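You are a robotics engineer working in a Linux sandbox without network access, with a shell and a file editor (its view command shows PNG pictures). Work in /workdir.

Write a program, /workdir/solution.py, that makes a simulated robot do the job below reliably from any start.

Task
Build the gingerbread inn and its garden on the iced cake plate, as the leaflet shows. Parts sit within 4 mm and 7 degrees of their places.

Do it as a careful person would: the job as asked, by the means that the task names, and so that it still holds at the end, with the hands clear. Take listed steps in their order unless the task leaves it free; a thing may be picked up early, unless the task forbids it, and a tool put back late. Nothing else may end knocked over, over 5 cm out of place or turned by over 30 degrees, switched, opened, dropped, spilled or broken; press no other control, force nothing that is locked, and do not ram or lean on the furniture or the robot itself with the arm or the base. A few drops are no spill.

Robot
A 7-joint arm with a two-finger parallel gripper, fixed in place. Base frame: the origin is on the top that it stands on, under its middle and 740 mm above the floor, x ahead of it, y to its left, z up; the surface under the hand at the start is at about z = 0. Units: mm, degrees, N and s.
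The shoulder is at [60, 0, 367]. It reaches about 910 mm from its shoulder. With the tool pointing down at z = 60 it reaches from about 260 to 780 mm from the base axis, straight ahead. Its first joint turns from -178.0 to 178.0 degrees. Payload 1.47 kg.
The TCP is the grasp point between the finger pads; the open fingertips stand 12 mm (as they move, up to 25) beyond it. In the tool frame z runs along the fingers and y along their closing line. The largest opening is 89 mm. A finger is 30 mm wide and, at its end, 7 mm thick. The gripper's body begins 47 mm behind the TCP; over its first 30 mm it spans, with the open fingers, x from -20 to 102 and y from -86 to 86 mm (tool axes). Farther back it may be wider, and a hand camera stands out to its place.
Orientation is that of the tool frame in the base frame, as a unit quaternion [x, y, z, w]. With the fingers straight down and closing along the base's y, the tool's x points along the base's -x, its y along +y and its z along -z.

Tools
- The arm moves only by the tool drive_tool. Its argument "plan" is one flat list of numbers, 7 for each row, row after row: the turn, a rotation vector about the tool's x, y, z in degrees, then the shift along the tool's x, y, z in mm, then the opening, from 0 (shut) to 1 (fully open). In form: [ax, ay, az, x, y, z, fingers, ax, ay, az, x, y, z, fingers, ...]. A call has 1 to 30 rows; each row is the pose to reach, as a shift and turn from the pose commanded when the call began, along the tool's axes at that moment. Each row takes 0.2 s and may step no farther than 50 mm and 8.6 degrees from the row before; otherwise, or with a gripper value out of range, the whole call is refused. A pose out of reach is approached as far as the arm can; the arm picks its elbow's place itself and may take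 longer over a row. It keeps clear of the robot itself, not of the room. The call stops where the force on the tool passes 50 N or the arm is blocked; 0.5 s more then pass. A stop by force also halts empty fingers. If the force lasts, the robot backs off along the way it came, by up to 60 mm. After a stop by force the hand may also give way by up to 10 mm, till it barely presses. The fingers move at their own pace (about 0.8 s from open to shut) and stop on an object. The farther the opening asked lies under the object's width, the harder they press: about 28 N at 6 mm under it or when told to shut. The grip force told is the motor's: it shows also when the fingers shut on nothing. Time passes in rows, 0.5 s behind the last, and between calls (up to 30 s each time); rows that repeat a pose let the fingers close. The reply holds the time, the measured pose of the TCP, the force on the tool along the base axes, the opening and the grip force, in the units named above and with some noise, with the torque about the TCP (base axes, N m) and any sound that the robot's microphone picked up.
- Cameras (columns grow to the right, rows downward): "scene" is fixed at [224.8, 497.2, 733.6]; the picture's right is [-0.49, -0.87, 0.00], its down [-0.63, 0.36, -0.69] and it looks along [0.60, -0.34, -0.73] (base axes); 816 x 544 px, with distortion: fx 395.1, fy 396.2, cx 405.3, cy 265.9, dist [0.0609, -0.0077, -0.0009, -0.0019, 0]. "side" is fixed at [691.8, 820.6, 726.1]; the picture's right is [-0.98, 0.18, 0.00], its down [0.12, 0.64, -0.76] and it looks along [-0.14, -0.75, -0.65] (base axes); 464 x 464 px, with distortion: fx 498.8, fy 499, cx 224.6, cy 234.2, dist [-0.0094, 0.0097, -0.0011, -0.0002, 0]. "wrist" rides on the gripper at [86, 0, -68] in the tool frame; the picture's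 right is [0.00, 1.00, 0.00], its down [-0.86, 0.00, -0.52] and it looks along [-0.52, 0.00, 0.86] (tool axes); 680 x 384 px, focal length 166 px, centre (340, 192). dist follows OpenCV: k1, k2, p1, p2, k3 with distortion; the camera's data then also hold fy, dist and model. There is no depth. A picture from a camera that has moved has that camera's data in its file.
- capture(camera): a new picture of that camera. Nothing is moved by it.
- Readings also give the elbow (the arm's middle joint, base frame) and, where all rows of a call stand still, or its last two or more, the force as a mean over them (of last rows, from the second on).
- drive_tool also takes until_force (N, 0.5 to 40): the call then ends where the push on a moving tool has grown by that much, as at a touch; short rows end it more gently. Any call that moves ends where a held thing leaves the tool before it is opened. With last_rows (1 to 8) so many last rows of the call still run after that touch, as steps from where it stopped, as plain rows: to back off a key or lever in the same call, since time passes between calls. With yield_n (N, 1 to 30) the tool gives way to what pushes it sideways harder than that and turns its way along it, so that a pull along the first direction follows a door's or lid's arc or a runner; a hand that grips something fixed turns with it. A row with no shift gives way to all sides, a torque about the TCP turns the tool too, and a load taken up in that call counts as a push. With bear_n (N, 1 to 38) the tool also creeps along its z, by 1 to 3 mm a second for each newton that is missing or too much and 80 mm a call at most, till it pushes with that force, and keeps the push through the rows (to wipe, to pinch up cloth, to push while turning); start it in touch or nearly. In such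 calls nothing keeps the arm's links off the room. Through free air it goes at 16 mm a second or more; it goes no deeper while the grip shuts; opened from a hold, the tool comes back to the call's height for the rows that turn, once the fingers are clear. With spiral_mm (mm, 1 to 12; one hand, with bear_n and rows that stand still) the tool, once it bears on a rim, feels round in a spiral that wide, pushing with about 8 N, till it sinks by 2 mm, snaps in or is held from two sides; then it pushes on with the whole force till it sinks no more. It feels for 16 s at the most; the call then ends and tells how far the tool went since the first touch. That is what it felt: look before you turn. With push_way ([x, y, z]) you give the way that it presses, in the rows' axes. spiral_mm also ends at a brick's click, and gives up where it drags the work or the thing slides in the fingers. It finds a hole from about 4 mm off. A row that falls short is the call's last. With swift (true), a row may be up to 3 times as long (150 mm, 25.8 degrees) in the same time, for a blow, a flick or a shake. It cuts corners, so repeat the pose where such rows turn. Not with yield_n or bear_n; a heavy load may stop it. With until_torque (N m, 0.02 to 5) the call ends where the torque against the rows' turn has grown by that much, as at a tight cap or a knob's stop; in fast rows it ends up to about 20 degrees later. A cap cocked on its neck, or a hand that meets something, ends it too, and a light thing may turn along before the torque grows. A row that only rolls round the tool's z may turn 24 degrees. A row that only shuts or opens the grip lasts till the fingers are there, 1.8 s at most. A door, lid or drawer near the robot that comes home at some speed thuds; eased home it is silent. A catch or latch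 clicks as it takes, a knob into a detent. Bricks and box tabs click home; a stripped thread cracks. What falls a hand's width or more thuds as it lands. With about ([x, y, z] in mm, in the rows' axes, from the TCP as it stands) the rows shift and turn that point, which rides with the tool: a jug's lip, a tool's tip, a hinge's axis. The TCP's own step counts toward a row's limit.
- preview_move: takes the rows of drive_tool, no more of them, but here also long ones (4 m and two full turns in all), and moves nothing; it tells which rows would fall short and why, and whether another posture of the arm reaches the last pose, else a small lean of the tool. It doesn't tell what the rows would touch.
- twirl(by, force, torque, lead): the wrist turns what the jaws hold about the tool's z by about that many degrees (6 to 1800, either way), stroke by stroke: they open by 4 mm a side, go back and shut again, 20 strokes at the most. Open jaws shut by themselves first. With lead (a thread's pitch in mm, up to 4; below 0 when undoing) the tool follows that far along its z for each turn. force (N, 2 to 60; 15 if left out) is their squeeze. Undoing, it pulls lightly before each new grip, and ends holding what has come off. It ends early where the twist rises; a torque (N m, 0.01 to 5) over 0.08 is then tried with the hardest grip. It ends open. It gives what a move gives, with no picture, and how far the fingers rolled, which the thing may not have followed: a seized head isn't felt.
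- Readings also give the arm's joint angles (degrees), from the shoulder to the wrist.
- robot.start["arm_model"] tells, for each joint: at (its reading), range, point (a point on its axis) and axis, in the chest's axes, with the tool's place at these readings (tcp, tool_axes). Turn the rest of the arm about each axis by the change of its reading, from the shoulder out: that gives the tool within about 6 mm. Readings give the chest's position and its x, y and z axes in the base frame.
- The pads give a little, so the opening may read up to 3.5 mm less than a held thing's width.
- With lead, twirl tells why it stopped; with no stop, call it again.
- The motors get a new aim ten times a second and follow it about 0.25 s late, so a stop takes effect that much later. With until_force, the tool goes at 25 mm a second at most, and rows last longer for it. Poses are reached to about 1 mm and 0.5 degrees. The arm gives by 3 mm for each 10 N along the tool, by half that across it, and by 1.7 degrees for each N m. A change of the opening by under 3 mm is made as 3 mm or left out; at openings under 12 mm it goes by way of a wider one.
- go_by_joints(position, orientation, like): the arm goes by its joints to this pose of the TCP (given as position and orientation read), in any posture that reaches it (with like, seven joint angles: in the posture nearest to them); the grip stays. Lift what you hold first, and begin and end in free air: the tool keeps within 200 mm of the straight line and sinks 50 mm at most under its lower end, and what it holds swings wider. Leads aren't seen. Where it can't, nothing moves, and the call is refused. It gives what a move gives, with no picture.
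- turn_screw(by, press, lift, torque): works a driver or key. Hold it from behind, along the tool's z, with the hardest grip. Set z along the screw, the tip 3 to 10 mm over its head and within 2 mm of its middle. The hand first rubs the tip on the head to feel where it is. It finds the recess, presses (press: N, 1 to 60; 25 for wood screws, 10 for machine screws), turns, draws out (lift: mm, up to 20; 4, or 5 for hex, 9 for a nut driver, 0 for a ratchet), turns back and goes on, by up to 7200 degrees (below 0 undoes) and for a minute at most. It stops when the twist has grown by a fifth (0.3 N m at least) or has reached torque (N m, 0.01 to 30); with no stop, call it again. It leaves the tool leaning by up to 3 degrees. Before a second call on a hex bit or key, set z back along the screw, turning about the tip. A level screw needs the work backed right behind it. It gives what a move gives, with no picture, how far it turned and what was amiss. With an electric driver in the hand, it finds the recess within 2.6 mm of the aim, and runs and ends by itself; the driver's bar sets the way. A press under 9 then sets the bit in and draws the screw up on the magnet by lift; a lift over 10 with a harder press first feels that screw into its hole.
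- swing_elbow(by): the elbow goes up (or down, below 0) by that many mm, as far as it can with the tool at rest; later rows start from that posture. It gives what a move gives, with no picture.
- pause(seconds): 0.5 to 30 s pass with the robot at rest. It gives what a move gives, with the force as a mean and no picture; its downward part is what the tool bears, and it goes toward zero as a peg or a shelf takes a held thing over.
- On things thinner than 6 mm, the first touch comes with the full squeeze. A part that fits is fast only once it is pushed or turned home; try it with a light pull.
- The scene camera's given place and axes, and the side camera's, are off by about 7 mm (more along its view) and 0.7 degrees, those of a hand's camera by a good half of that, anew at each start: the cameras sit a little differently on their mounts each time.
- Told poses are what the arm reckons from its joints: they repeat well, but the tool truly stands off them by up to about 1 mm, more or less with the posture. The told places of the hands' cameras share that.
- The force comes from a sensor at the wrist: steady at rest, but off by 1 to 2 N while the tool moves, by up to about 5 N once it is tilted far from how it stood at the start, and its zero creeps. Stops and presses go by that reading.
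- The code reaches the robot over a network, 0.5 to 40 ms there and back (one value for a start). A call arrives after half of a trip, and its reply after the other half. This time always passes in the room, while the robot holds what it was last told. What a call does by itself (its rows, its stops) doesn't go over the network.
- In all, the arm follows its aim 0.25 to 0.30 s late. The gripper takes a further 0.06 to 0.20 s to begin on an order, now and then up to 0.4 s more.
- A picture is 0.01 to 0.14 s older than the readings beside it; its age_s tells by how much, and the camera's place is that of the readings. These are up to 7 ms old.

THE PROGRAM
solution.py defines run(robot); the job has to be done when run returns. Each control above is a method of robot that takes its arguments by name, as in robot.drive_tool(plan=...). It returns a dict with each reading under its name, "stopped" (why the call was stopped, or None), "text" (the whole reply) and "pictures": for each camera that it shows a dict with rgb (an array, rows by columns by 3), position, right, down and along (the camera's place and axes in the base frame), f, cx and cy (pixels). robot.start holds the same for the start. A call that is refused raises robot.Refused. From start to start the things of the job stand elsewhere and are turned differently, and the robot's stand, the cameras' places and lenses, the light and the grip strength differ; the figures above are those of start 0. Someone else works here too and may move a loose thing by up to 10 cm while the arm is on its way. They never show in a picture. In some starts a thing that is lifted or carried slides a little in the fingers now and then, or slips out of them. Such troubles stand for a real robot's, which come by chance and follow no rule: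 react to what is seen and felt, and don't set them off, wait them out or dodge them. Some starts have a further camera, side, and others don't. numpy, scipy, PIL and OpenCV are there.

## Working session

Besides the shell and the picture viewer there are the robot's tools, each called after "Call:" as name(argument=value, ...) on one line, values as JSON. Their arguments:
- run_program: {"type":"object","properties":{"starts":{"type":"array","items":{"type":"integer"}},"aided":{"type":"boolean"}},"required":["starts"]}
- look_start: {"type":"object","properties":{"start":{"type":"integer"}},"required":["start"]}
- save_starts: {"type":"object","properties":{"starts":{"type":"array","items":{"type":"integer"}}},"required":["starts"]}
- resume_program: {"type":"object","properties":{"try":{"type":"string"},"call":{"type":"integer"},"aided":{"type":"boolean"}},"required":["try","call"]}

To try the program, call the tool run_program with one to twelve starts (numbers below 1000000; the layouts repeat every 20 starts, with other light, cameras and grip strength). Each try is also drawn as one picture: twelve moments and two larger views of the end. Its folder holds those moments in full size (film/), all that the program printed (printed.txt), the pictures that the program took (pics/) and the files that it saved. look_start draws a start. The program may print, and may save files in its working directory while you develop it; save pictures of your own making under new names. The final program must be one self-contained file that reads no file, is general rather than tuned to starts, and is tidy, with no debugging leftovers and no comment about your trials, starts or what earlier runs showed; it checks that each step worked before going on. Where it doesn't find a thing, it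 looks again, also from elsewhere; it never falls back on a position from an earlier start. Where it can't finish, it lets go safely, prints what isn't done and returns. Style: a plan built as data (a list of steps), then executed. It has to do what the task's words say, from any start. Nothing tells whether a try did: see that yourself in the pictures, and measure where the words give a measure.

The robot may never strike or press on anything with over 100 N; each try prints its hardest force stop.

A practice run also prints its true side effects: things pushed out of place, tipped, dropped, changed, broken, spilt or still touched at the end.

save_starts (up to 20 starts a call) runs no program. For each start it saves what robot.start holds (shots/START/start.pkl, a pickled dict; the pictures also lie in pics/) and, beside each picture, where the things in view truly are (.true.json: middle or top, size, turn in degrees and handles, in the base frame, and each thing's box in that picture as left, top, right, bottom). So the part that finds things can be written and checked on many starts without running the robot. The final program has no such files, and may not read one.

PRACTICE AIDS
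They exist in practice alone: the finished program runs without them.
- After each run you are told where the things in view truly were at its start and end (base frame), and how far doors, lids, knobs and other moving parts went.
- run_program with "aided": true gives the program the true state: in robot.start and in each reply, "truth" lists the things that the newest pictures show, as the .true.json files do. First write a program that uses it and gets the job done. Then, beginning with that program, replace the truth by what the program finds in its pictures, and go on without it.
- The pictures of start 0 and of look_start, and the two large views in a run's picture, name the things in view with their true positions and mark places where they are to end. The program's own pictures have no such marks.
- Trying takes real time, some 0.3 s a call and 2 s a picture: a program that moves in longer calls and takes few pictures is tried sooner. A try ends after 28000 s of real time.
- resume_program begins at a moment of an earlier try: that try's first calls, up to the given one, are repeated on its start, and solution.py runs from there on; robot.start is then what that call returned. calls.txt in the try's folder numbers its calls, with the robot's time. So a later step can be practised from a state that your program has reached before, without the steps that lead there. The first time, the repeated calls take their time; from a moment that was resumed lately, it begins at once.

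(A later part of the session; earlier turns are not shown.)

```bash
cd /workdir && cat src/f_job.py
```

```text
# ---------------------------------------------------------------- the job

# How far a frame may be off in a fit: turns about x, y, z in degrees, then shifts along them in mm.
ROUGH = (1e-3, 1e-3, 3.0, 25.0, 25.0, 1e-3)
FLAT = (0.02, 0.02, 3.0, 25.0, 25.0, 0.3)
LEVEL = (0.12, 0.12, 0.6, 2.0, 2.0, 0.7)
ARM_ERROR = (0.06, 0.06, 0.06, 0.5, 0.5, 0.5)
MOUNT_ERROR = (0.5, 0.5, 0.5, 4.0, 4.0, 6.0)
STANDING = (0.1, 0.01, 2.0, 3.0, 2.0, 0.01)
LEANING = (0.5, 0.5, 0.5, 0.7, 0.7, 0.7)
ANYHOW = (6.0, 6.0, 6.0, 4.0, 4.0, 4.0)
PLACED = (2.0, 2.0, 2.0, 2.0, 2.0, 2.0)

# The views of the plate at the start: height, roll and lean of the hand.
RING = ((150, -120, 0), (150, -60, 20), (130, 0, 0), (150, 60, 20), (150, 120, 0))

# How high over its place a part first meets its seat, and how much lower it may hang if it has slid.
ENTRY = {"wall": 9, "gable": 62, "roof": 14, "ridge": 6, "split fir": 9, "pointed fir": 77, "gumdrop": 6,
         "sign": 9, "fence": 9, "stick": 14}
SLIDE = 22.0

# How far short of its goal the hand may stop with the part in its seat, and how many spots it tries.
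SEATING = {"gable": (12, 4), "pointed fir": (12, 4), "gumdrop": (1.3, 14), "ridge": (4, 0), "stick": (6, 8)}

# Where a part that stops on its seat's rim is tried next: a sunflower of offsets in mm.
HUNT = [shift(*(0.45 + 0.3 * np.sqrt(n)) * turn("z", 137.5 * n)[:3, 0]) for n in range(1, 17)]

# Which kind of part rests on which, so that the lower one can't be taken out again.
CARRIES = {"wall": "gable", "gable": "roof", "roof": "ridge", "split fir": "pointed fir"}

# The job is given up when the same thing has gone wrong this often at one step.
REPEATS = 8


@dataclasses.dataclass(eq=False)
class Step:
    """One part to be put at its place on the plate, under the leaflet's step of this number."""

    number: int
    kind: str
    stuff: str
    place: np.ndarray

    def takes(self, part):
        return (self.kind, self.stuff) == (part.kind, part.stuff)


class Trouble(Exception):
    """A move or a check that went wrong."""


def expect(worked, otherwise):
    if not worked:
        raise Trouble(otherwise)


def stands(part):
    return tilt(part.pose) < 2 and abs(part.pose[2, 3] - part.home[2, 3]) < 1


class Builder:
    """Keeps a model of the board, the plate and the parts, corrects it from pictures, and does the plan's steps."""

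    def __init__(self, robot, plan):
        self.arm, self.mishaps, self.plan = Arm(robot), (Trouble, robot.Refused), plan
        self.board, self.plate = Frame(np.eye(4)), Frame(np.eye(4))
        self.fixtures = board_solids(self.board) + plate_solids(self.plate)
        self.parts = kit_parts(self.board)
        self.done = {}
        self.located, self.reviewed = False, True
        self.busy, self.held, self.jaws, self.way_out = None, None, None, None
        self.astray, self.missed = set(), set()
        self.rng = np.random.default_rng(0)

    def steps_left(self):
        return [step for step in self.plan if step not in self.done.values()]

    def loose_parts(self):
        return [p for p in self.parts if p.parent is self.board and p not in self.astray]

    def bodies(self):
        return self.fixtures + [p for p in self.parts if p not in self.astray]

    def obstacles(self, but=None):
        """Points to keep off. A part that has gone astray counts where it was last known till it is looked for."""
        solids = [b for b in self.fixtures + self.parts if b is not but and b not in self.missed]
        return np.vstack([clouds(solids), surroundings(self.board.pose)])

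    # -- moving

    def padded_hand(self, margin):
        opening = max(self.arm.opening, self.arm.width)
        boxes = hand_boxes(opening, opening)
        if self.held:
            corners = apply(self.held.local, self.held.shape.points)
            corners = np.vstack([corners, corners - SLIDE * self.arm.tool[2, :3]])
            boxes = np.vstack([boxes, bounds(corners)])
        boxes[:, 6] += margin
        return boxes

    def hop(self, start, goal, boxes, points):
        """The legs of the lowest free way from one pose to another: up, across and down."""
        for height in min(start[2, 3], goal[2, 3]) + np.arange(0, 400, 20):
            way = [within(T, 6) for T in straight(*(raised(T, max(0, height - T[2, 3])) for T in (start, goal)))]
            if all(room_left(T, boxes, nearby(points, T), 1.0) >= 0 for T in way):
                return [straight(start, way[0]), way, straight(way[-1], goal)]
        raise Trouble("there is no free way")

    def waypoint(self, near):
        """Some pose in the air over the work. An empty hand may lean there; a full one stays over the board."""
        bearing, reach, height = self.rng.uniform((-30, 400, -40), (30, 600, 20))
        roll, side, lean = self.rng.uniform((-110, -90, -40), (110, 90, 75))
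        ahead = turn("z", heading(near - SHOULDER) + bearing)
        spot, board = SHOULDER + apply(ahead, (reach, 0, height)), self.board.pose
        if self.held:
            spot, lean = apply(board, np.clip(apply(inv(board), spot), (-330, -170, 0), (330, 70, 260))), 0
        axis = ahead @ turn("z", side) @ turn("y", -max(lean, 0)) @ DOWN
        return posed(spot, axis[:3, 2], roll)

    def travel(self, goal):
        """Takes the hand and what it holds to the goal, over whatever stands between. The way decides how the
        joints end up, so it makes a detour where the direct way would twist the arm."""
        self.come_out()
        arm, routes, halfway = self.arm, [], (self.arm.tool + goal)[:3, 3] / 2
        boxes, points = self.padded_hand(12), thinned(self.obstacles(self.held), 7.0)
        for count in [0] + [1] * 12 + [2] * 30:
            stops = [arm.tool] + [cleared(self.waypoint(halfway), boxes, points, 30) for _ in range(count)] + [goal]
            legs = [leg for A, B in zip(stops, stops[1:]) for leg in self.hop(A, B, boxes, points)]
            routes.append((arm.linkage.twist(arm.joints, sum(legs, [])) + 1.5 * count, legs))
            if min(cost for cost, _ in routes) < 3 + len(routes) ** 2 / 12:
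                break
        self.check(arm.follow(min(routes, key=lambda route: route[0])[1]), "a move was cut short")

    def come_out(self):
        """Takes the hand gently back out from between the parts."""
        goal, self.way_out = self.way_out, None
        if goal is not None:
            self.check(self.arm.move(within(goal, 1), pace=9), "the hand didn't come up freely")

    def holds(self):
        return abs(self.arm.width - self.jaws.width + 1) < 2.8 and self.arm.squeeze > 0.6

    def check(self, worked, otherwise):
        """Makes sure after a move that the hand still has what it held, and that the move worked."""
        if self.held:
            expect(self.holds(), f"the {self.held.name} has left the fingers")
        expect(worked, otherwise)

    # -- looking

    def find_work(self):
        """Finds board and plate: from the first pictures, or else from a sweep high over the table."""
        arm = self.arm
        views = [View(p, arm.mount if name == "wrist" else None) for name, p in arm.robot.start["pictures"].items()]
        for bearing in (None, 0, 50, 0, -50):
            if bearing is not None:
                self.come_out()
                high = within(raised(arm.aim, 430 - arm.aim[2, 3]), 20)
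                arm.follow([[high], straight(high, posed(apply(turn("z", bearing), (500, 0, 430)), -UP, 0))])
                views = [arm.look(), arm.look("scene")]
            score, pose = find_board(views)
            self.located = score > 0.3 and self.survey(pose)
            if self.located:
                return
        raise Trouble("the board with the plate wasn't found")

    def survey(self, pose):
        """Finds board and plate near a pose, and how the hand camera truly sits, from a ring of views."""
        arm = self.arm
        self.board.local = self.plate.local = pose

        def view_from(height, roll, lean):
            T = self.plate.pose @ shift(0, -30, height) @ turn("x", lean)
            return self.view_from(posed(T[:3, 3], -T[:3, 2], roll))

        views = [view_from(260, 0, 0)]
        adjust(views, self.bodies(), {self.board: ROUGH, self.plate: ROUGH}, (16, 10, 5))
        views += [view_from(*where) for where in RING]
        loose = {self.plate: FLAT, arm.mount: MOUNT_ERROR, **{view.carrier: ARM_ERROR for view in views}}
        found, expected = adjust(views, self.bodies(), loose, (16, 8, 4, 2, 2))[self.plate]
        adjust(views, self.bodies(), {self.board: ROUGH}, (12, 6, 3, 2))
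        return found > max(300, 0.7 * expected)

    def view_from(self, goal):
        """A picture from the goal, or from as little above it as leaves room."""
        self.come_out()
        if not self.held:
            self.arm.opening = OPEN
        self.travel(cleared(goal, self.padded_hand(14), thinned(self.obstacles(self.held), 7.0), 15))
        return self.arm.look()

    def look_round(self, spot, height):
        rolls = np.array([100, 0, -100]) * (1 if roll_of(self.arm.tool) > 0 else -1) + self.rng.uniform(-15, 15)
        return [self.view_from(posed(np.r_[spot[:2], height], -UP, roll)) for roll in rolls]

    def look_closely(self, part):
        return self.look_round(apply(part.pose, part.middle), apply(part.pose, part.shape.points)[:, 2].max() + 45)

    def recognise(self, part, views):
        """Puts the part where the views show it. False if they don't."""
        bodies, was = self.bodies() + [part], part.local
        for _ in range(2):
            pose = locate(views, part, bodies, self.board.pose, self.rng)
            if pose is None:
                break
            part.put(pose, self.board)
            found, expected = adjust(views, bodies, {part: STANDING if stands(part) else ANYHOW}, (6, 4, 3, 2, 2))[part]
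            if found > max(20, 0.62 * expected):
                part.put(right_way_up(part), self.board)
                return True
        part.local = was
        return False

    def search(self, part):
        """Looks for a part where it was last known, then all over and round the board, and has a close look at it.
        A part that turns out to sit at its place counts as put there."""
        last = apply(part.pose, part.middle)
        spots = apply(self.board.pose, [(x, y, 0) for x in (-300, 0, 300) for y in (-170, 50)])
        for spot in [last] + sorted(spots, key=lambda s: norm(s - last)):
            if self.recognise(part, self.look_round(spot, 185)):
                self.missed.discard(part)
                views = self.look_closely(part)
                if self.recognise(part, views):
                    break
        else:
            self.missed.add(part)
            return
        self.astray.remove(part)
        for step in self.steps_left():
            off = apply(self.plate.pose @ step.place, part.middle) - apply(part.pose, part.middle)
            if step.takes(part) and norm(off) < 4 and self.sits(part, step.place, views):
                self.done[part] = step

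    def doubt(self, part):
        """Notes that a part may not be where the model has it."""
        part.put(part.pose, self.board)
        self.astray.add(part)
        self.done.pop(part, None)

    def fit_plate(self):
        found, expected = adjust([self.arm.look()], self.bodies(), {self.plate: LEVEL}, (5, 2, 2))[self.plate]
        self.located = found > 0.5 * expected
        expect(self.located, "the plate isn't where it was")

    def sits(self, part, place, views, least=0):
        """Whether the views show the part at its place, by at least so many edge points; the model then has it there."""
        was = part.local, part.parent
        part.local, part.parent = place, self.plate
        share = presence(views, self.bodies()).get(part, 1.0)
        found, expected = adjust(views, self.bodies(), {self.plate: LEVEL, part: PLACED}, (5, 3, 2))[part]
        mm, degrees = apart(part.local @ shift(*part.middle), place @ shift(*part.middle))
        part.local = place
        if share > 0.3 and found >= max(0.35 * expected - 3, least) and mm < 5 and degrees < 6:
            return True
        part.local, part.parent = was
        return False

    def confirm(self, part, views):
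        """Whether a part sits where it was put, by the views or else by a closer look."""
        return self.sits(part, part.local, views, 8) or self.sits(part, part.local, self.look_round(part.pose[:3, 3], 0))

    def review(self):
        """Looks over all that stands on the plate. A part that has left its place is due again, if it is free."""
        views = self.look_round(apply(self.plate.pose, (0, -70, 0)), 200) if self.done else []
        for part in reversed(list(self.done)):
            if self.confirm(part, views):
                continue
            if not any(p.kind == CARRIES.get(part.kind) and apart(p.local, part.local)[0] < 150 for p in self.done):
                self.doubt(part)
                raise Trouble(f"the {part.name} has left its place")
            print(f"Not made good: a {part.name} that carries other parts seems to be off its place.")
        self.reviewed = True

    # -- handling a part

    def choose(self, step, later):
        """The part for this step and its grip; of two like parts, the one that leaves the other a good grip."""
        def best(part, place, second):
            return choose_grip(part.kind, part.pose, self.plate.pose @ place, self.obstacles(part), second)

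        free = [p for p in self.loose_parts() if step.takes(p) and stands(p)]
        options = []
        for part in free:
            grip = best(part, step.place, any(map(step.takes, self.done)))
            others = zip([p for p in free if p is not part], [s for s in later if s.takes(part)])
            rest = [best(p, s.place, True) for p, s in others]
            if grip:
                options.append((grip.cost + sum(g.cost if g else 100 for g in rest), part, grip))
        return min(options, key=lambda option: option[0], default=[None] * 3)[1:]

    def pick(self, part, grip):
        """Has a look from just over the part, goes down over it by feel, grips it and lifts it clear."""
        arm, spin, (width, wide, _) = self.arm, inv(part.pose) @ grip.source, grip.jaws
        goal = grip.source @ grip.tool
        way = (drawn_out(goal, 1) - goal)[:3, 3]
        tips = apply(goal, [(x, 0, fingertip(wide)) for x in (-15, 15)])
        depth = min(60, (apply(part.pose, part.shape.points) @ way).max() - (tips @ way).min())
        self.come_out()
        arm.opening = max(50.0, wide) if stands(part) else wide
        self.travel(within(drawn_out(goal, depth + 25), 3))

        views, self.busy, self.jaws = [arm.look()], part, grip.jaws
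        found, expected = adjust(views, self.bodies(), {part: STANDING if stands(part) else LEANING}, (6, 3, 2))[part]
        shares = presence(views, self.bodies())
        gone = [p for p in self.loose_parts() if shares.get(p, 1) < 0.25]
        for p in gone:
            self.doubt(p)
        expect(not gone and found >= 0.45 * expected and apart(part.pose @ spin, grip.source)[0] < 5,
               "a part isn't where it was")

        goal = part.pose @ spin @ grip.tool
        arm.opening, self.way_out = wide, drawn_out(goal, max(depth + 6, 35))
        expect(arm.move(drawn_out(goal, depth + 6)) and (arm.feel(goal, 5, pace=4) or arm.over(goal) < 1.5),
               "the fingers met something")
        if part.stuff == "fir":
            arm.pinch(width, 0 if width == WIDTHS[part.kind] else 1.5)
        else:
            arm.fingers(width - (3.0 if part.kind == "gumdrop" else 4.5))
        if not self.holds():
            arm.fingers(wide)
            raise Trouble(f"the fingers didn't close on the {part.name}")
        if stands(part) and (part.kind == "gumdrop" or apart(part.local, part.home)[0] < 3):
            part.home = part.local
        centred = from_six(to_six(inv(arm.tool) @ goal) * (0, 1, 0, 1, 0, 1))
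        part.local, part.parent, self.held = centred @ inv(grip.tool), arm.hand, part
        self.come_out()

    def seat(self, goal, slack, offsets):
        """Lowers the held part by feel. Where it stops on a rim, it tries the offsets round the spot where it has
        come lowest. True once it is within slack of the goal."""
        arm, soft = self.arm, self.held.kind == "gumdrop"
        force, pace = (2.0, 1.0) if soft else (4.0, 2.0)
        least, lowest = np.inf, goal
        for n, offset in enumerate([np.eye(4)] + offsets):
            aim = offset @ lowest
            if n:
                arm.drive([raised(arm.aim, 2.5)] + [raised(aim, arm.over(goal) + 2.5)] * 3)
            arm.feel(aim, force, pace)
            if arm.over(goal) > 2.5 and n == 0 and not soft and self.holds():
                arm.settle()
            expect(self.holds(), f"the {self.held.name} has left the fingers")
            if arm.over(goal) < slack:
                return True
            if arm.over(goal) < least - 0.5:
                least, lowest = arm.over(goal), aim
        return False

    def let_go(self, local, parent, way_out):
        part, self.held = self.held, None
        part.local, part.parent, self.way_out = local, parent, way_out
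        self.arm.fingers(self.jaws.ajar)
        self.come_out()

    def put(self, step, grip):
        """Carries the held part to its place, checks the plate there twice, seats the part and lets go."""
        arm, part, entry = self.arm, self.held, ENTRY[step.kind]
        place, second = inv(self.plate.pose) @ grip.place, any(map(step.takes, self.done))

        def goal():
            return let_go_at(part.kind, self.plate.pose @ place, inv(part.local), second) @ inv(part.local)

        def check(worked):
            self.check(worked, f"the {part.name} didn't go home")

        self.travel(within(raised(goal(), entry + SLIDE + 4), 3))
        self.fit_plate()
        self.way_out = raised(goal(), entry + SLIDE + 4)
        check(arm.feel(raised(goal(), entry + 4), 4, pace=5))
        self.fit_plate()
        if part.kind == "roof":
            check(arm.move(backed(raised(goal(), entry + 3), 3), until_force=4))
            check(arm.feel(raised(backed(goal(), 3), 3), 4))
            arm.feel(backed(goal(), 3), 4)
            arm.feel(goal(), 4, pace=1)
            check(apart(arm.tool, goal())[0] < 4)
        else:
            check(arm.move(raised(goal(), entry + 3), rest=1))
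            if entry > 40:
                arm.feel(raised(goal(), entry / 2 + 5), 4, pace=4)
            slack, tries = SEATING.get(part.kind, (4, 4))
            check(self.seat(goal(), slack, HUNT[:tries]))
        self.let_go(place, self.plate, backed(arm.aim, 45) if part.kind == "roof" else raised(arm.aim, 55))

    def rests(self, part):
        others = clouds([p for p in self.parts if p is not part and p not in self.missed])
        return free_rests(part, others, clouds([b for b in self.fixtures if b.name != "board"]), self.board.pose, self.rng)

    def set_down(self, grip=None):
        """Sets the held part down on the board, where it can be gripped afresh, and sees how it has come to rest.
        A part that has slid in the fingers stops early, so it is let go where it comes lowest."""
        arm, part, board = self.arm, self.held, self.board.pose
        grip = grip or best_rest([Grip(0, None, None, inv(part.local), self.jaws)], sum(self.rests(part), []),
                                 nearby(self.obstacles(part), board, 700))
        expect(grip, f"there is nowhere to set the {part.name} down")
        goal = grip.place @ inv(part.local)
        above = within(raised(goal, 20 + SLIDE), 1)
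        self.travel(above)
        self.busy, self.way_out = part, above
        self.seat(goal, 3, [T @ T @ T for T in HUNT[:12]] + [np.eye(4)])
        self.let_go(inv(board) @ grip.place, self.board, backed(arm.aim, 50))
        self.doubt(part)
        self.search(part)

    def stand_up(self, part):
        """Takes a part as best it can and sets it down better. False if the fingers can't get at it."""
        grip = choose_rescue(part.kind, part.pose, *self.rests(part), self.obstacles(part), self.board.pose, self.rng)
        if grip:
            self.pick(part, grip)
            self.set_down(grip)
        return bool(grip)

    # -- the steps

    def regroup(self):
        """Makes sure of the work. After a mishap it empties the hand, finds what has gone astray, looks over what
        is built and stands up what has fallen, the topmost first."""
        if self.held and not self.holds():
            self.doubt(self.held)
            self.held, self.way_out = None, raised(self.arm.aim, 50)
        if not self.located:
            self.find_work()
        if self.held:
            self.set_down()
        for part in self.parts:
            if part in self.astray - self.missed:
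                self.search(part)
        if not self.reviewed:
            self.review()
        for _ in range(4):
            fallen = [p for p in self.loose_parts() if not stands(p)]
            if not any(map(self.stand_up, sorted(fallen, key=lambda p: -apply(p.pose, p.middle)[2]))):
                break

    def do(self, step, later):
        """Does one step and checks that it has worked."""
        part, grip = self.choose(step, later)
        if not grip:
            for part in filter(step.takes, self.parts):
                if part in self.missed:
                    self.search(part)
                elif part not in self.done and self.stand_up(part):
                    break
            raise Trouble(f"no {step.kind} stood where the fingers could take it")
        self.pick(part, grip)
        self.put(step, grip)
        expect(self.confirm(part, [self.arm.look()]), f"the {part.name} doesn't sit at its place")
        self.done[part], self.busy = step, None
        self.reviewed = bool(later)

    def execute(self):
        """Does the first step that is left, again and again, till all are done and a last look has found them so."""
        hindrances = collections.Counter()
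        while (self.steps_left() or not self.reviewed) and max(hindrances.values(), default=0) < REPEATS:
            try:
                self.regroup()
                steps = self.steps_left()
                if steps:
                    self.do(steps[0], steps[1:])
            except self.mishaps as mishap:
                print(f"With {len(self.done)} of {len(self.plan)} parts in place: {mishap}.")
                hindrances[len(self.done), str(mishap)] += 1
                if self.busy and not self.held:
                    self.doubt(self.busy)
                self.busy, self.reviewed = None, False

    def withdraw(self):
        """Sets down whatever is still held and leaves the hand high over the plate."""
        try:
            if self.held and self.holds():
                self.set_down()
            if self.located:
                self.travel(within(posed(apply(self.plate.pose, (0, -60, 300)), -UP, 0), 15))
        except self.mishaps as mishap:
            print(f"The hand isn't clear of the work: {mishap}.")


def run(robot):
    plan = [Step(number, kind, stuff, place) for number, kind, stuff, places in LEAFLET for place in places]
    builder = Builder(robot, plan)
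    builder.execute()
    builder.withdraw()
    if builder.steps_left():
        print("Not done:", ", ".join(f"{step.kind} (step {step.number})" for step in builder.steps_left()))
```

```bash
cd /workdir && cat src/d_seek.py && cat dbg.py inj.py
```

```text
# ---------------------------------------------------------------- finding a part that has gone astray


def likeness(tint, stuff):
    """1 where a tint is the stuff's, falling to 0. Light changes how rich a colour is more than its hue."""
    colour = PALETTE[STUFFS.index(stuff)]
    rich = norm(colour[:2])
    a, b = colour[:2] / rich
    axes = np.array([(a, b, 0), (-b, a, 0), (0, 0, 1)]).T / (0.07 + 0.17 * rich, 0.06 + 0.05 * rich, 0.15)
    return np.exp(-0.5 * (((tint - colour) @ axes) ** 2).sum(-1))


def expected_and_seen(view, bodies):
    """For each pixel the body and the stuff expected there, 1 / depth, and its tint without the colour cast."""
    shown = bodies + view.hand
    label, near = view.draw(shown)
    stuffs = np.array([STUFFS.index(b.stuff) for b in shown] + [STUFFS.index("other")])[label]
    tint = tints(cv2.GaussianBlur(view.rgb, (0, 0), 0.6))
    neutral = np.isin(stuffs, [STUFFS.index("board"), STUFFS.index("icing")])
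    if neutral.sum() > 500:
        tint -= np.median(tint[neutral] - PALETTE[stuffs[neutral]], 0)
    return label, stuffs, near, tint


def presence(views, bodies):
    """For each part that the views should show well: how much of it has its colour (1 is all)."""
    sums = collections.defaultdict(lambda: np.zeros(2))
    for view in views:
        label, _, _, tint = expected_and_seen(view, bodies)
        for number, body in enumerate(bodies):
            if isinstance(body, Part) and norm(body.pose[:3, 3] - view.pose[:3, 3]) < 280:
                stuffs = ("mint", "stripe") if body.stuff == "mint" else (body.stuff,)
                alike = np.max([likeness(tint[label == number], stuff) for stuff in stuffs], 0) > 0.05
                sums[body] += alike.sum(), len(alike)
    return {part: alike / count for part, (alike, count) in sums.items() if count > 100}


@functools.cache
def skin(shape, count):
    """Points spread evenly over a solid, each with its normal as long as the area that it stands for."""
    rng, points, normals = np.random.default_rng(0), [], []
    areas = np.array([np.cross(p, np.roll(p, -1, 0)).sum(0) / 2 for p in (shape.points[f] for f in shape.faces)])
    for face, area in zip(shape.faces, areas):
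        corners = shape.points[face]
        u = (corners[1] - corners[0]) / norm(corners[1] - corners[0])
        axes = np.array([u, np.cross(area, u) / norm(area)])
        flat = np.float32((corners - corners[0]) @ axes.T)
        wanted = max(1, round(count * norm(area) / norm(areas, axis=1).sum()))
        spots = flat.min(0) + np.ptp(flat, axis=0) * ((rng.random(2) + np.outer(range(20 * wanted), (0.7549, 0.5698))) % 1)
        spots = spots[[cv2.pointPolygonTest(flat, tuple(spot), False) >= 0 for spot in spots]][:wanted]
        points.append(corners[0] + spots @ axes)
        normals += [area / wanted] * len(spots)
    return np.float32(np.vstack(points)), np.float32(normals)


class Traces:
    """How much each pixel of a view speaks for a part, rather than for what would show there without it."""

    def __init__(self, view, part, bodies):
        self.view, self.shape = view, part.shape
        _, stuffs, self.near, tint = expected_and_seen(view, [b for b in bodies if b is not part])

        def looks_like(stuff):
            if stuff == "other":
                return 0.4
            return np.maximum(likeness(tint, stuff), 0.25 * likeness(tint, TRIMS.get(stuff, stuff)))

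        behind = np.max([looks_like(STUFFS[n]) * cv2.dilate(np.uint8(stuffs == n), np.ones((3, 3)))
                         for n in np.unique(stuffs)], 0)
        odds = (looks_like(part.stuff) + 0.03) / (behind + 0.03)
        self.image = cv2.GaussianBlur(np.float32(np.log(odds) / 3), (0, 0), 0.8)

    def at(self, seen):
        """The image's values at points in the camera's frame; 0 where they are hidden."""
        uv = self.view.pixels(seen)
        shows = self.view.inside(uv) & (lookup(self.near, uv) * (seen[..., 2] - 2) < 1) & (seen[..., 2] > 30)
        return shows * lookup(self.image, uv)

    def total(self, poses, count):
        """For a stack of poses, the sum of the image over what would show of the part."""
        points, normals = skin(self.shape, count)
        T = np.float32(inv(self.view.pose) @ poses)
        turns, shifts = T[:, :3, :3], T[:, :3, 3]
        seen = (turns.reshape(-1, 3) @ points.T).reshape(len(T), 3, -1).transpose(0, 2, 1) + shifts[:, None]
        facing = -np.einsum("ni,nij->nj", shifts, turns) @ normals.T - (points * normals).sum(1)
        return (np.maximum(facing, 0) / np.maximum(norm(seen, axis=-1), 30) ** 3 * self.at(seen)).sum(1)


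def jiggled(poses, middle, turns, shifts):
    """Poses turned about the part's middle and shifted, along the base's axes."""
    moved = poses.copy()
    moved[:, :3, :3] = Rotation.from_rotvec(turns, degrees=True).as_matrix() @ poses[:, :3, :3]
    moved[:, :3, 3] += (poses - moved)[:, :3, :3] @ middle + shifts
    return moved


def right_way_up(part):
    """The part's pose; where it looks the same turned over, the most upright of those poses."""
    turns = {"ridge": range(0, 360, 2), "stick": (0, 180), "roof": (0, 180)}.get(part.kind, (0,))
    return min((part.pose @ shift(*part.middle) @ turn("x", a) @ shift(*-part.middle) for a in turns), key=tilt)


def locate(views, part, bodies, board, rng):
    """The pose, standing or lying anyhow, at which the part best accounts for the views; None if they don't show it."""
    traces = [Traces(view, part, bodies) for view in views]
    grid = np.mgrid[-280:281:5, -280:281:5, 4:170:5].reshape(3, -1).T + views[0].carrier.pose[:3, 3] * (1, 1, 0)
    odds = np.maximum(sum(t.at(apply(inv(t.view.pose), grid)) for t in traces) - 1.1, 0) ** 2
    if not odds.any():
        return None
    size = np.ptp(part.shape.points, axis=0).max()

    def scores(poses, count):
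        corners = part.shape.points @ poses[:, :3, :3].transpose(0, 2, 1) + poses[:, None, :3, 3]
        sunk = np.maximum((ground_under(corners, board) - corners[..., 2]).max(1) - 0.5, 0)
        score = sum(t.total(poses, count) for t in traces)
        return score - 0.03 * sunk * abs(score)

    def climb(poses, freedom):
        for rounds, kept, tries, step, count in ((8, 120, 14, 0.14, 150), (14, 30, 24, 0.07, 300),
                                                 (20, 8, 40, 0.04, 600), (12, 2, 60, 0.015, 1500)):
            poses = poses[np.argsort(-scores(poses, count))[:kept]]
            for _ in range(rounds):
                moves = rng.normal(size=(kept * tries, 6)) * rng.random((kept * tries, 1)) * freedom * step
                moves[::tries] = 0
                poses = jiggled(np.repeat(poses, tries, 0), part.middle, moves[:, :3] * 170, moves[:, 3:] * (size / 2 + 15))
                poses = poses[np.arange(kept) * tries + scores(poses, count).reshape(kept, tries).argmax(1)]
        return max(zip(scores(poses, count), poses), key=lambda pair: pair[0])

    spots = grid[rng.choice(len(grid), 6000, p=odds / odds.sum())]
    upright = np.tile(np.eye(4), (len(spots), 1, 1))
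    anyhow = jiggled(upright, part.middle, Rotation.random(len(spots), rng).as_rotvec(degrees=True), spots - part.middle)
    upright = jiggled(upright, part.middle, rng.random((len(spots), 1)) * 180 * UP, spots * (1, 1, 0) + part.home[2, 3] * UP)
    free, standing = climb(np.vstack([anyhow, upright[:2000]]), 1), climb(upright[:1000], (0, 0, 1, 1, 1, 0))
    return standing[1] if standing[0] > 0.95 * free[0] else free[1]


# ==== development hooks (not part of the final program)
import pickle, time, traceback
np.set_printoptions(precision=1, suppress=True, linewidth=200)
_LOG = open("log.txt", "w", buffering=1)
_S = dict(b=None, pics=0, t=0, call=0, truth=None, n=0)
def log(*a): print(f"[{_S['call']:3d} {_S['t']:6.1f}]", *a, file=_LOG)
def _frames(b): return dict(board=b.board, plate=b.plate, mount=b.arm.mount, hand=b.arm.hand, **{f"{p.name}#{i}": p for i, p in enumerate(b.parts)})
def _name(f):
    return next((k for k, v in _frames(_S['b']).items() if v is f), None)
def _state(b): return {k: (f.local.copy(), _name(f.parent) if f.parent is not None else None) for k, f in _frames(b).items()}
_vinit = View.__init__
def _vi(self, picture, mount=None, opening=OPEN):
    _vinit(self, picture, mount, opening); self.call, self.opening = _S['call'], opening
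    self.cam = 'wrist' if mount else ('scene' if self.size[0] > 600 else 'side')
View.__init__ = _vi
_adj = adjust
_ADJ = []
def adjust(views, bodies, loose, reaches, *a, **k):
    b = _S['b']; before = _state(b); st = {f: f.local for f in loose}; t = time.process_time()
    vs = [(v.call, v.cam, v.opening, v.carrier.local.copy()) for v in views]
    r = _S['adj'] = _adj(views, bodies, loose, reaches, *a, **k)
    _ADJ.append(dict(views=vs, before=before, after=_state(b), loose={_name(f): s for f, s in loose.items() if _name(f)}, reaches=reaches, carriers=[v.carrier.local.copy() for v in views]))
    pickle.dump(_ADJ, open("adj.pkl", "wb"))
    log(f"  fit{len(_ADJ)-1}", " | ".join(f"{_name(f) or 'view'} {to_six(inv(st[f]) @ f.local)} {r[f] if r[f][1] else ''}" for f in loose), f"{time.process_time()-t:.1f}s")
    return r
class _Robot:
    def __init__(self, robot): self._r = robot; self.start = robot.start; self.Refused = robot.Refused
    def __getattr__(self, name):
        f = getattr(self._r, name)
        def call(**k):
            r = f(**k); _S['call'] += 1; _S['t'] = r.get('t', _S['t'])
            if 'truth' in r: _S['truth'] = r['truth']
            if name == 'capture' and r.get('truth'): _S['pending'] = r['truth']
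            if name != 'capture':
                b = _S['b']; P = inv(b.plate.pose)
                log(f"    {name[:5]} n{len(k.get('plan', []))//7} {dict((a, v) for a, v in k.items() if a != 'plan') or ''} at {apply(P, r['position'])} F {P[:3,:3] @ r['contact_force']} w {r['grip_width']} g {r['gripper_force']} J {np.rint(r['joint angles']).astype(int)}", (r['stopped'] or '')[:70],
                    ' // '.join(l for l in r['text'].split('\n') if not l.startswith('stopped') and l.split(':')[0] not in ('t', 'mean force', 'position', 'orientation', 'contact_force', 'moment', 'grip_width', 'gripper_force', 'joint angles', 'elbow', "joints allow a turn about the tool's z of", 'chest position', 'chest axes')))
            return r
        return call
_KIND = {'gingerbread side wall': 'wall', 'gingerbread gable': 'gable', 'gingerbread roof': 'roof', 'split fir biscuit': 'split fir', 'pointed fir biscuit': 'pointed fir', 'gingerbread fence': 'fence', 'gingerbread sign': 'sign', 'short peppermint stick': 'stick'}
_look = Arm.look
def _lk(self, *a, **k):
    v = _look(self, *a, **k); b = _S['b']; tr = _S.pop('pending', None); out = []
    for t in tr or []:
        ps = [p for p in b.parts if p.kind == _KIND.get(t['name'])]
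        if not ps: continue
        mid = lambda p: apply(p.pose, (p.shape.points.min(0) + p.shape.points.max(0)) / 2)
        p = min(ps, key=lambda p: norm(mid(p) - t['centre'])); e = (t['centre'] - mid(p)) @ p.pose[:3, :3]
        if p is b.held or norm(e) > 3: out.append(f"{_name(p)} {e} tilt {t['tilt']}/{np.degrees(np.arccos(min(1, p.pose[2, 2]))):.0f} yaw {(t['yaw'] - heading(p.pose[:, 0]) + 90) % 180 - 90:.0f}")
    if out and _S['call'] > 12: log("      truth-model:", " ; ".join(out[:4]))
    return v
Arm.look = _lk
def _trace(name):
    f = getattr(Builder, name)
    def g(self, *a, **k):
        d = [(_name(x) if isinstance(x, Frame) else f"{x.kind}@{x.place[:2,3]}" if isinstance(x, Step) else f"c{x.cost:.0f} w{x.jaws.width} tool{to_six(x.tool @ DOWN)} lean {180 - tilt(x.source @ x.tool):.0f}->{180 - tilt(x.place @ x.tool):.0f} to {to_six(inv(self.board.pose) @ x.place)}" if isinstance(x, Grip) else '') for x in a]
        log(name, *d)
        try: return f(self, *a, **k)
        except Trouble as e:
            log("!! TROUBLE in", name, e); raise
    setattr(Builder, name, g)
for _n in ("survey", "pick", "put", "search", "recognise", "set_down", "doubt", "stand_up", "review"):
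    if hasattr(Builder, _n): _trace(_n)
_se = Builder.search
def _sel(self, part):
    _se(self, part); T = inv(self.board.pose) @ part.pose
    log("FOUND" if part not in self.astray else "MISSED", _name(part), apply(T, part.middle), f"up {T[2, :3].round(2).tolist()}")
Builder.search = _sel
_tw = Linkage.twist
def _twl(self, joints, poses):
    c = _tw(self, joints, poses); _S.setdefault('tw', []).append(c); return c
Linkage.twist = _twl
_tr = Builder.travel
def _trl(self, goal):
    _S['tw'] = []; t = time.process_time()
    try: return _tr(self, goal)
    finally:
        if len(_S['tw']) > 1: log("DETOUR", len(_S['tw']), f"direct {_S['tw'][0]:.0f} best {min(_S['tw']):.0f} {time.process_time() - t:.1f}s")
Builder.travel = _trl
_pres = presence
def presence(views, bodies):
    r = _S['pres'] = _pres(views, bodies); return r
_sits = Builder.sits
def _sl(self, part, place, views, *a):
    ok = _sits(self, part, place, views, *a); L = _ADJ[-1]['after'][_name(part)][0] if _ADJ else place; f, e = _S.get('adj', {}).get(part, (0, 0))
    mm, dg = apart(L @ shift(*part.middle), place @ shift(*part.middle))
    log("SITS", part.name, len(views), f"share {_S.get('pres', {}).get(part, 1):.2f} hits {f}/{e} off {mm:.1f} {dg:.1f}", "" if ok else "NO!"); return ok
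Builder.sits = _sl
_feel = Arm.feel
def _fl(self, goal, *a, **k):
    import sys
    r = _feel(self, goal, *a, **k); fr = sys._getframe(1); b = _S['b']
    if fr.f_code.co_name == 'seat': g = fr.f_locals['goal']; log("SEAT", b.held.name, fr.f_locals['n'], f"{self.over(g):.1f}", (self.tool - g)[:3, 3] @ b.plate.pose[:3, :2])
    if fr.f_code.co_name == 'pick':
        v = fr.f_locals; log("SHARES", f"{v['found']}/{v['expected']}", " ".join(f"{p.name[:3]}{'*' * (p is v['part'])}{'+' * (p.parent is b.plate)}:{s:.2f}" for p, s in v['shares'].items()))
    return r
Arm.feel = _fl
_binit = Builder.__init__
def _bi(self, *a): _S['b'] = self; _binit(self, *a)
Builder.__init__ = _bi
_run = run
def run(robot):
    try: _run(_Robot(robot))
    except Exception:
        log(traceback.format_exc()); print(traceback.format_exc()[-600:])
    b = _S['b']; log("END plate", to_six(b.plate.pose)); pickle.dump(_state(b), open("end.pkl", "wb"))

# ==== practice only: let parts fall on purpose, and go on past steps that can't be done
REPEATS = 4
_I = dict(rng=None, row=None, seen=set())
_PROB = dict(wall=.12, gable=.12, roof=.1)
_pk = Builder.pick
def _pki(self, part, grip):
    _I['rng'] = _I['rng'] or np.random.default_rng(int(abs(sum(self.arm.robot.start['pictures']['scene']['position'])) * 1000))
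    _I['row'] = int(_I['rng'].integers(3, 19)) if part not in _I['seen'] and _I['rng'].random() < _PROB.get(part.kind, 0.25) else None
    _I['seen'].add(part); return _pk(self, part, grip)
Builder.pick = _pki
_ga = _Robot.__getattr__
def _gai(self, name):
    f = _ga(self, name)
    def call(**k):
        b = _S['b']
        if name == 'drive_tool' and b.held and _I['row'] is not None:
            rows = np.reshape(k['plan'], (-1, 7)).copy(); n = _I['row']
            if n < len(rows):
                _I['row'] = None; shut = rows[0, 6]; rows[n:, 6] += 9 / OPEN; log("INJECT", _name(b.held), n)
                f(**dict(k, plan=rows[:n + 3].ravel().tolist()))
                return dict(f(plan=[0, 0, 0, 0, 0, 0, shut] * 2), stopped="dropped", gripper_force=0.0)
            _I['row'] -= len(rows)
        return f(**k)
    return call
_Robot.__getattr__ = _gai
_ex, _su, _GIVEN = Builder.execute, Builder.stand_up, set()
Builder.stand_up = lambda self, part: part not in _GIVEN and _su(self, part)
def _exi(self):
    for _ in range(6):
        _ex(self)
        if not self.steps_left(): break
        step = self.steps_left()[0]; log("GIVEUP", step.kind); print("GIVEUP", step.kind); kinds, k = [], step.kind
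        while k in CARRIES: k = CARRIES[k]; kinds.append(k)
        self.plan = [s for s in self.plan if s is not step and (s.kind not in kinds or s in self.done.values())]
        _GIVEN.update(p for p in self.parts if step.takes(p) and not stands(p) and p not in self.done)
Builder.execute = _exi
```

```bash
cd /workdir && cat fake.py all.sh rs.py ev.py sh.sh st.py ed.py; ls runs | tail -40
```

```text
"""Offline stand-in: python3 fake.py START [event ...]; events: slide:N, slip:N, topple:N, move:N (N = pick number)"""
import sys,os,collections
from dev import start,plateT,np,cv2,Rot
import kin
sys.path.insert(0,'/workdir');N=int(sys.argv[1]);s0=start(N%20);P=plateT(N%20)
BLIND='blind' in sys.argv;sys.argv=[a for a in sys.argv if a!='blind']
if N>=20:
    g=np.random.default_rng(N);D=np.eye(4);D[:3,:3]=Rot.from_euler('z',g.uniform(-8,8),degrees=True).as_matrix();D[:2,3]=g.uniform(-15,15,2);P=P@D
os.makedirs('/tmp/fk'+sys.argv[1],exist_ok=True)
import load as L
os.chdir('/tmp/fk'+sys.argv[1])
import solution as S
EV={int(e.split(':')[1]):e.split(':')[0] for e in sys.argv[2:]}
class Fake:
    class Refused(Exception):pass
    def __init__(s):
        s.W=L.Frame(P);s.fix=L.board_solids(s.W)+L.plate_solids(s.W);s.parts=L.kit_parts(s.W)
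        s.hand=L.Frame(L.shift(*s0['position']));s.hand.local[:3,:3]=Rot.from_quat(s0['orientation']).as_matrix();s.open=88.9;s.held=None;s.q=kin.ik(s0['joint angles'],s.hand.local);s.Q=[];s.cnt=collections.Counter();s.n=0;s.t=0;s.ev=None
        s.start=s.reply();s.start['arm_model']=s0['arm_model'];s.start['chest position']=s0['chest position'];s.start['chest axes']=s0['chest axes'];s.start['pictures']={c:s.pic(c) for c in('wrist','scene')}
    def reply(s,stop=None,text=''):
        T=s.hand.local
        return {'t':s.t,'position':T[:3,3].tolist(),'orientation':Rot.from_matrix(T[:3,:3]).as_quat().tolist(),'grip_width':s.hw-1 if s.held else s.open,'gripper_force':4. if s.held else 0.,'contact_force':[0,0,0],'moment':[0,0,0],'joint angles':s.q.tolist(),'stopped':stop,'text':text,'pictures':{}}
    def pic(s,cam):
        p=dict(s0['pictures'][cam])
        if cam=='wrist':
            T=s.hand.local@L.MOUNT;p.update(position=T[:3,3],right=T[:3,0],down=T[:3,1],along=T[:3,2])
        if BLIND: return p
        v=L.View(p,L.Frame(L.MOUNT) if cam=='wrist' else None,s.open);B=s.fix+s.parts+v.hand;lab=v.draw(B)[0]
        st=np.array([L.STUFFS.index(b.stuff) for b in B]+[L.STUFFS.index('wood')])[lab];y,x=np.indices(st.shape);st[(st==L.STUFFS.index('mint'))&((x+y)%12<3)]=L.STUFFS.index('stripe')
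        c=L.PALETTE;g=((c[:,2]+1.4)*10-c[:,0]-c[:,1])/3;rgb=np.exp(np.c_[g+c[:,0],g,g+c[:,1]])-8
        p['rgb']=cv2.GaussianBlur(np.clip(rgb[st],0,255),(0,0),.7).astype(np.uint8);return p
    def capture(s,camera):
        r=s.reply();r['pictures']={camera:s.pic(camera)};return r
    def seats(s,p): return [p.home]+[T for _,k,st,pl in L.LEAFLET if (k,st)==(p.kind,p.stuff) for T in pl]
    def drive_tool(s,plan,until_force=None,**k):
        A=s.hand.local;rows=np.reshape(plan,(-1,7));last=np.eye(4);s.t+=.2*len(rows)+.5
        assert 1<=len(rows)<=30
        for r in rows:
            D=L.from_six(r[:6]);mm,dg=L.apart(last,D);last=D
            if mm>50 or dg>8.6 or not 0<=r[6]<=1: raise AssertionError(f'refused {mm} {dg} {r[6]}')
            was=s.hand.local;s.hand.local=A@D;s.open=r[6]*88.9;p=s.held
            s.q=kin.ik(kin.ik(s.q,L.blend(was,s.hand.local,.5)),s.hand.local,30);s.Q.append(np.r_[s.q,kin.fk(s.q,True)[2][3,2],s.t])
            mm,dg=L.apart(kin.fk(s.q),s.hand.local)
            if mm>2 or dg>1: s.hand.local=kin.fk(s.q);s.cnt['REACH']+=1;return s.reply(text='out of reach')
            if p:
                mid=lambda T:L.apply(T,p.middle);near=min(s.seats(p),key=lambda T:L.norm(mid(P@T)-mid(p.pose)))
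                if s.open>s.hw+1:
                    s.held=None;p.put(p.pose,s.W)
                    if L.norm(mid(P@near)-mid(p.pose))<15: p.local=near
                elif s.ev and p.pose[2,3]>s.z0+20:
                    e,s.ev=s.ev,None;print('EVENT',e,p.name)
                    if e=='slide': p.put(L.raised(p.pose,-7),s.hand)
                    elif e=='move':
                        q=s.parts[-2];q.local=L.shift(-25,25,0)@q.local
                    else:
                        s.held=None;p.parent=s.W;p.local=p.home@(L.shift(6,0,0)@L.turn('x',9) if e=='slip' and p.kind in L.OUTLINES else np.eye(4) if e=='slip' else L.shift(0,-26,L.WIDTHS[p.kind]/2-(15.5 if p.kind=='ridge' else 0))@L.turn('z',170 if p.kind in L.ROUND else 0)@L.turn('x',90))
                        if e=='gone': p.local=L.shift(0,0,-700)
                        return s.reply('held thing left')
                elif until_force and L.norm((mid(P@near)-mid(p.pose))[:2])<10 and (mid(P@near)-mid(p.pose))[2]>1:
                    s.hand.local=L.raised(s.hand.local,(mid(P@near)-mid(p.pose))[2]);return s.reply('force')
            else:
                for p in s.parts:
                    q=L.apply(L.inv(s.hand.local)@p.pose,L.cloud(p.shape));q=q[(abs(q[:,0])<15)&(q[:,2]>-15)&(q[:,2]<L.fingertip(s.open))&(abs(q[:,1])<s.open/2+8)]
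                    if len(q) and np.ptp(q[:,1])>s.open+.3:
                        s.held=p;s.hw=np.ptp(q[:,1]) if np.ptp(q[:,1])>25 else L.WIDTHS[p.kind];p.put(p.pose,s.hand);s.n+=1;s.ev=EV.get(s.n);s.z0=p.pose[2,3];break
        return s.reply()
    def swing_elbow(s,by):
        s.t+=1;s.cnt['swing']+=1;z=lambda q:kin.fk(q,True)[2][3,2]
        for _ in range(30):
            n=np.linalg.svd(kin.fk(s.q,True)[1])[2][-1];c=max((kin.ik(s.q+k*n,s.hand.local) for k in(-4,4)),key=z)
            if z(c)<z(s.q)+.4:break
            s.q=c
        return s.reply()
    def go_by_joints(s,position,orientation,like):
        G=L.shift(*position);G[:3,:3]=Rot.from_quat(orientation).as_matrix();q=kin.ik(like,G,60);a,b=s.hand.local[:3,3],G[:3,3]
        W=np.array([kin.fk(s.q+(q-s.q)*u)[:3,3] for u in np.linspace(0,1,30)]);off=np.linalg.norm(W[:,None]-np.linspace(a,b,30),axis=2).min(1).max()
        if off>200 or W[:,2].min()<min(a[2],b[2])-50 or L.apart(kin.fk(q),G)[0]>2:
            s.cnt['REFUSED']+=1;S.log('refused',s.q,q,off,W[:,2].min()-min(a[2],b[2]));raise s.Refused('no way')
        s.t+=1+abs(q-s.q).max()/60;s.cnt['joints']+=1;s.q=q;s.hand.local=G;return s.reply()
F=Fake()
if BLIND:
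    def vinit(v,picture,mount=None,opening=0):
        v.carrier=L.Frame(F.hand.local);v.size=(0,0)
    S.View.__init__=vinit;S.find_board=lambda v:(1,P);S.adjust=lambda v,b,loose,r:{f:(1000,1000) for f in loose};S.presence=lambda v,b:{}
    S.locate=lambda v,part,*a:F.parts[S._S['b'].parts.index(part)].pose
S.run(F)
Q=np.array(F.Q);Q=Q[Q[:,8]>10];m=np.minimum(Q[:,:7]-kin.RANGE[:,0],kin.RANGE[:,1]-Q[:,:7]).min(0)
print(N,'t',round(F.t),'left',sum(not any(p.local is T for T in F.seats(p)[1:]) for p in F.parts),'margin',m.astype(int),'J6',int(Q[:,5].min()),'elbow',int(Q[:,7].min()),'step',int(abs(np.diff(Q[:,:7],axis=0)).max(1)[np.diff(Q[:,8])==0].max()),dict(F.cnt),[int(l.split('DETOUR')[1].split()[0]) for l in open('log.txt') if 'DETOUR' in l])
#!/bin/bash
export OMP_NUM_THREADS=1
seq $1 $2 | awk '$1%20!=9' | xargs -P2 -I{} sh -c "python3 fake.py {} blind $3 $4 $5 2>&1 | grep '^With\|^Not\|^[0-9]* t \|Error' | uniq | tail -3 | cut -c1-170"
# planner test on random lying poses
from load import *
import time,sys
np.set_printoptions(precision=0,suppress=True)
rng=np.random.default_rng(int(sys.argv[1]))
for kind in sys.argv[2:]:
  out=[]
  for trial in range(6):
    N=int(rng.choice([n for n in range(20) if n!=9]));B=Frame(plateT(N));fix=board_solids(B)+plate_solids(B);parts=kit_parts(B)
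    used=set()
    for _,k,st,pl in LEAFLET:
        if k==kind:break
        for T in pl:
            p=next(p for p in parts if (p.kind,p.stuff)==(k,st) and p not in used);used.add(p);p.local=T
    part=next(p for p in parts if p.kind==kind)
    others=clouds([p for p in parts if p is not part]);fx=clouds([b for b in fix if b.name!='board']);pts=np.vstack([clouds(fix),others,surroundings(B.pose)])
    up,an=free_rests(part,others,fx,B.pose,rng);ly=[T for c,T in an if abs(T[2,0])<.5 or kind in ROUND]
    if not ly: out.append('noroom');continue
    T=ly[0];t=time.time();s=''
    for i in range(4):
        g=choose_rescue(kind,T,*free_rests(part,others,fx,B.pose,rng),pts,B.pose,rng)
        if not g: s+='X';break
        s+=f'c{g.cost:.0f}w{g.jaws.width:.0f}({180-tilt(g.source@g.tool):.0f},{180-tilt(g.place@g.tool):.0f})';T=g.place
        if tilt(T)<1:break
    out.append(f'{s} {time.time()-t:.0f}s')
  print(kind,len(up),len(an),' | '.join(out),flush=True)
import re,sys,glob
for d in sorted(glob.glob(f'runs/{sys.argv[1]}*')):
    out=[];su=False
    for l in open(d+'/log.txt'):
        if l[0]!='[':out.append(l);continue
        c=l[1:].split()[0];t=l.split('] ',1)[1].strip();e=None
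        if t.startswith('INJECT'): e=f'\n {c} INJ '+t[7:]
        elif t.startswith('FOUND'):
            m=re.match(r'FOUND (.*)#\d+ \[(.*?)\] up \[(.*)\]',t);e='F:'+m[1][:3]+str([round(float(x)) for x in m[2].split()]).replace(' ','')+'u'+','.join(f'{float(x):.1f}'.replace('0.','.').replace('-.0','0').replace('1.0','1').replace('.0','0') for x in m[3].split(','))
        elif t.startswith('MISSED'): e='MISS:'+t[7:10]
        elif t.startswith('!!'): e='!'+t.split(' ',4)[4].replace('the ','')[-22:]
        elif t.startswith('GIVEUP'): e=t
        elif t.startswith('pick') and su: m=re.search(r' (c\d+) (w\d+).*lean (\S+)',t);e=f'R{c}({m[1]}{m[2]} {m[3]})'
        su=t.startswith('stand_up')
        if e and e not in out[-2:]: out.append(e)
    print(d[5:],' '.join(out))
#!/bin/bash
awk -v a=$2 -v b=$3 '{s=substr($0,2,4)+0; if (s>=a && s<=b) print}' runs/$1/log.txt | grep -v "${5:-  fit}"'\|SITS.* $\|doubt\|recognise' | sed 's/  */ /g;s/until_force/uf/' | cut -c1-${4:-190}
import re,sys,glob,collections,numpy as np
S=collections.defaultdict(list);SH=collections.defaultdict(list);H=collections.defaultdict(list)
for d in sorted(glob.glob(f'runs/{sys.argv[1]}*')):
    seat=[];final=False
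    for l in open(d+'/log.txt'):
        t=l[13:].strip()
        if t.startswith('review'): final=True
        if m:=re.match(r'SEAT (.*?) (\d+) ([-\d.]+)',t):
            if m[2]=='0': seat.append([m[1]])
            seat[-1].append(m[3])
        if m:=re.match(r'SITS (.*?) (\d) share (\S+) hits (\d+)/(\d+) off (\S+) (\S+)',t):
            S[m[1].split()[-1]+'F'*final].append((float(m[3]),(int(m[4])+1)/(int(m[5])+1),float(m[6]),float(m[7])))
        if m:=re.match(r'SHARES (\d+)/(\d+)(.*)',t):
            for w in m[3].split():
                k,v=w.split(':');SH[k].append(float(v))
                if '*' in k: H[k].append(int(m[1])/max(1,int(m[2])))
    print(d[9:],' ; '.join(s[0]+' '+' '.join(s[1:]) for s in seat if len(s)>2))
if len(sys.argv)>2:
    for k,v in S.items():
        v=np.array(v);print(k,len(v),'share',np.sort(v[:,0])[:3],'hits',np.sort(v[:,1])[:3].round(2),'mm',np.sort(v[:,2])[-3:],'deg',np.sort(v[:,3])[-3:])
    print({k:sorted(v)[:3] for k,v in SH.items()});print({k:np.round(sorted(v)[:2],2).tolist() for k,v in H.items()})
def sub(path,*pairs):
    s=open(path).read()
    for a,b in pairs:
        if isinstance(a,tuple):
            i=s.index(a[0]);j=s.index(a[1],i) if a[1] else len(s);s=s[:i]+b+s[j:]
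        else:
            assert s.count(a)==1,(a,s.count(a));s=s.replace(a,b)
    open(path,'w').write(s)
013_start7
014_start15
014_start16
014_start17
014_start18
015_start0
015_start1
015_start19
015_start5
016_start0
016_start1
016_start19
016_start5
017_start24
017_start30
017_start32
017_start37
017_start38
017_start39
018_start22
018_start23
018_start25
018_start26
018_start27
018_start28
018_start31
018_start32
018_start35
018_start36
019_start23
020_start0
021_start25
022_start0
022_start1
022_start2
022_start3
022_start4
022_start5
022_start6
022_start7
```

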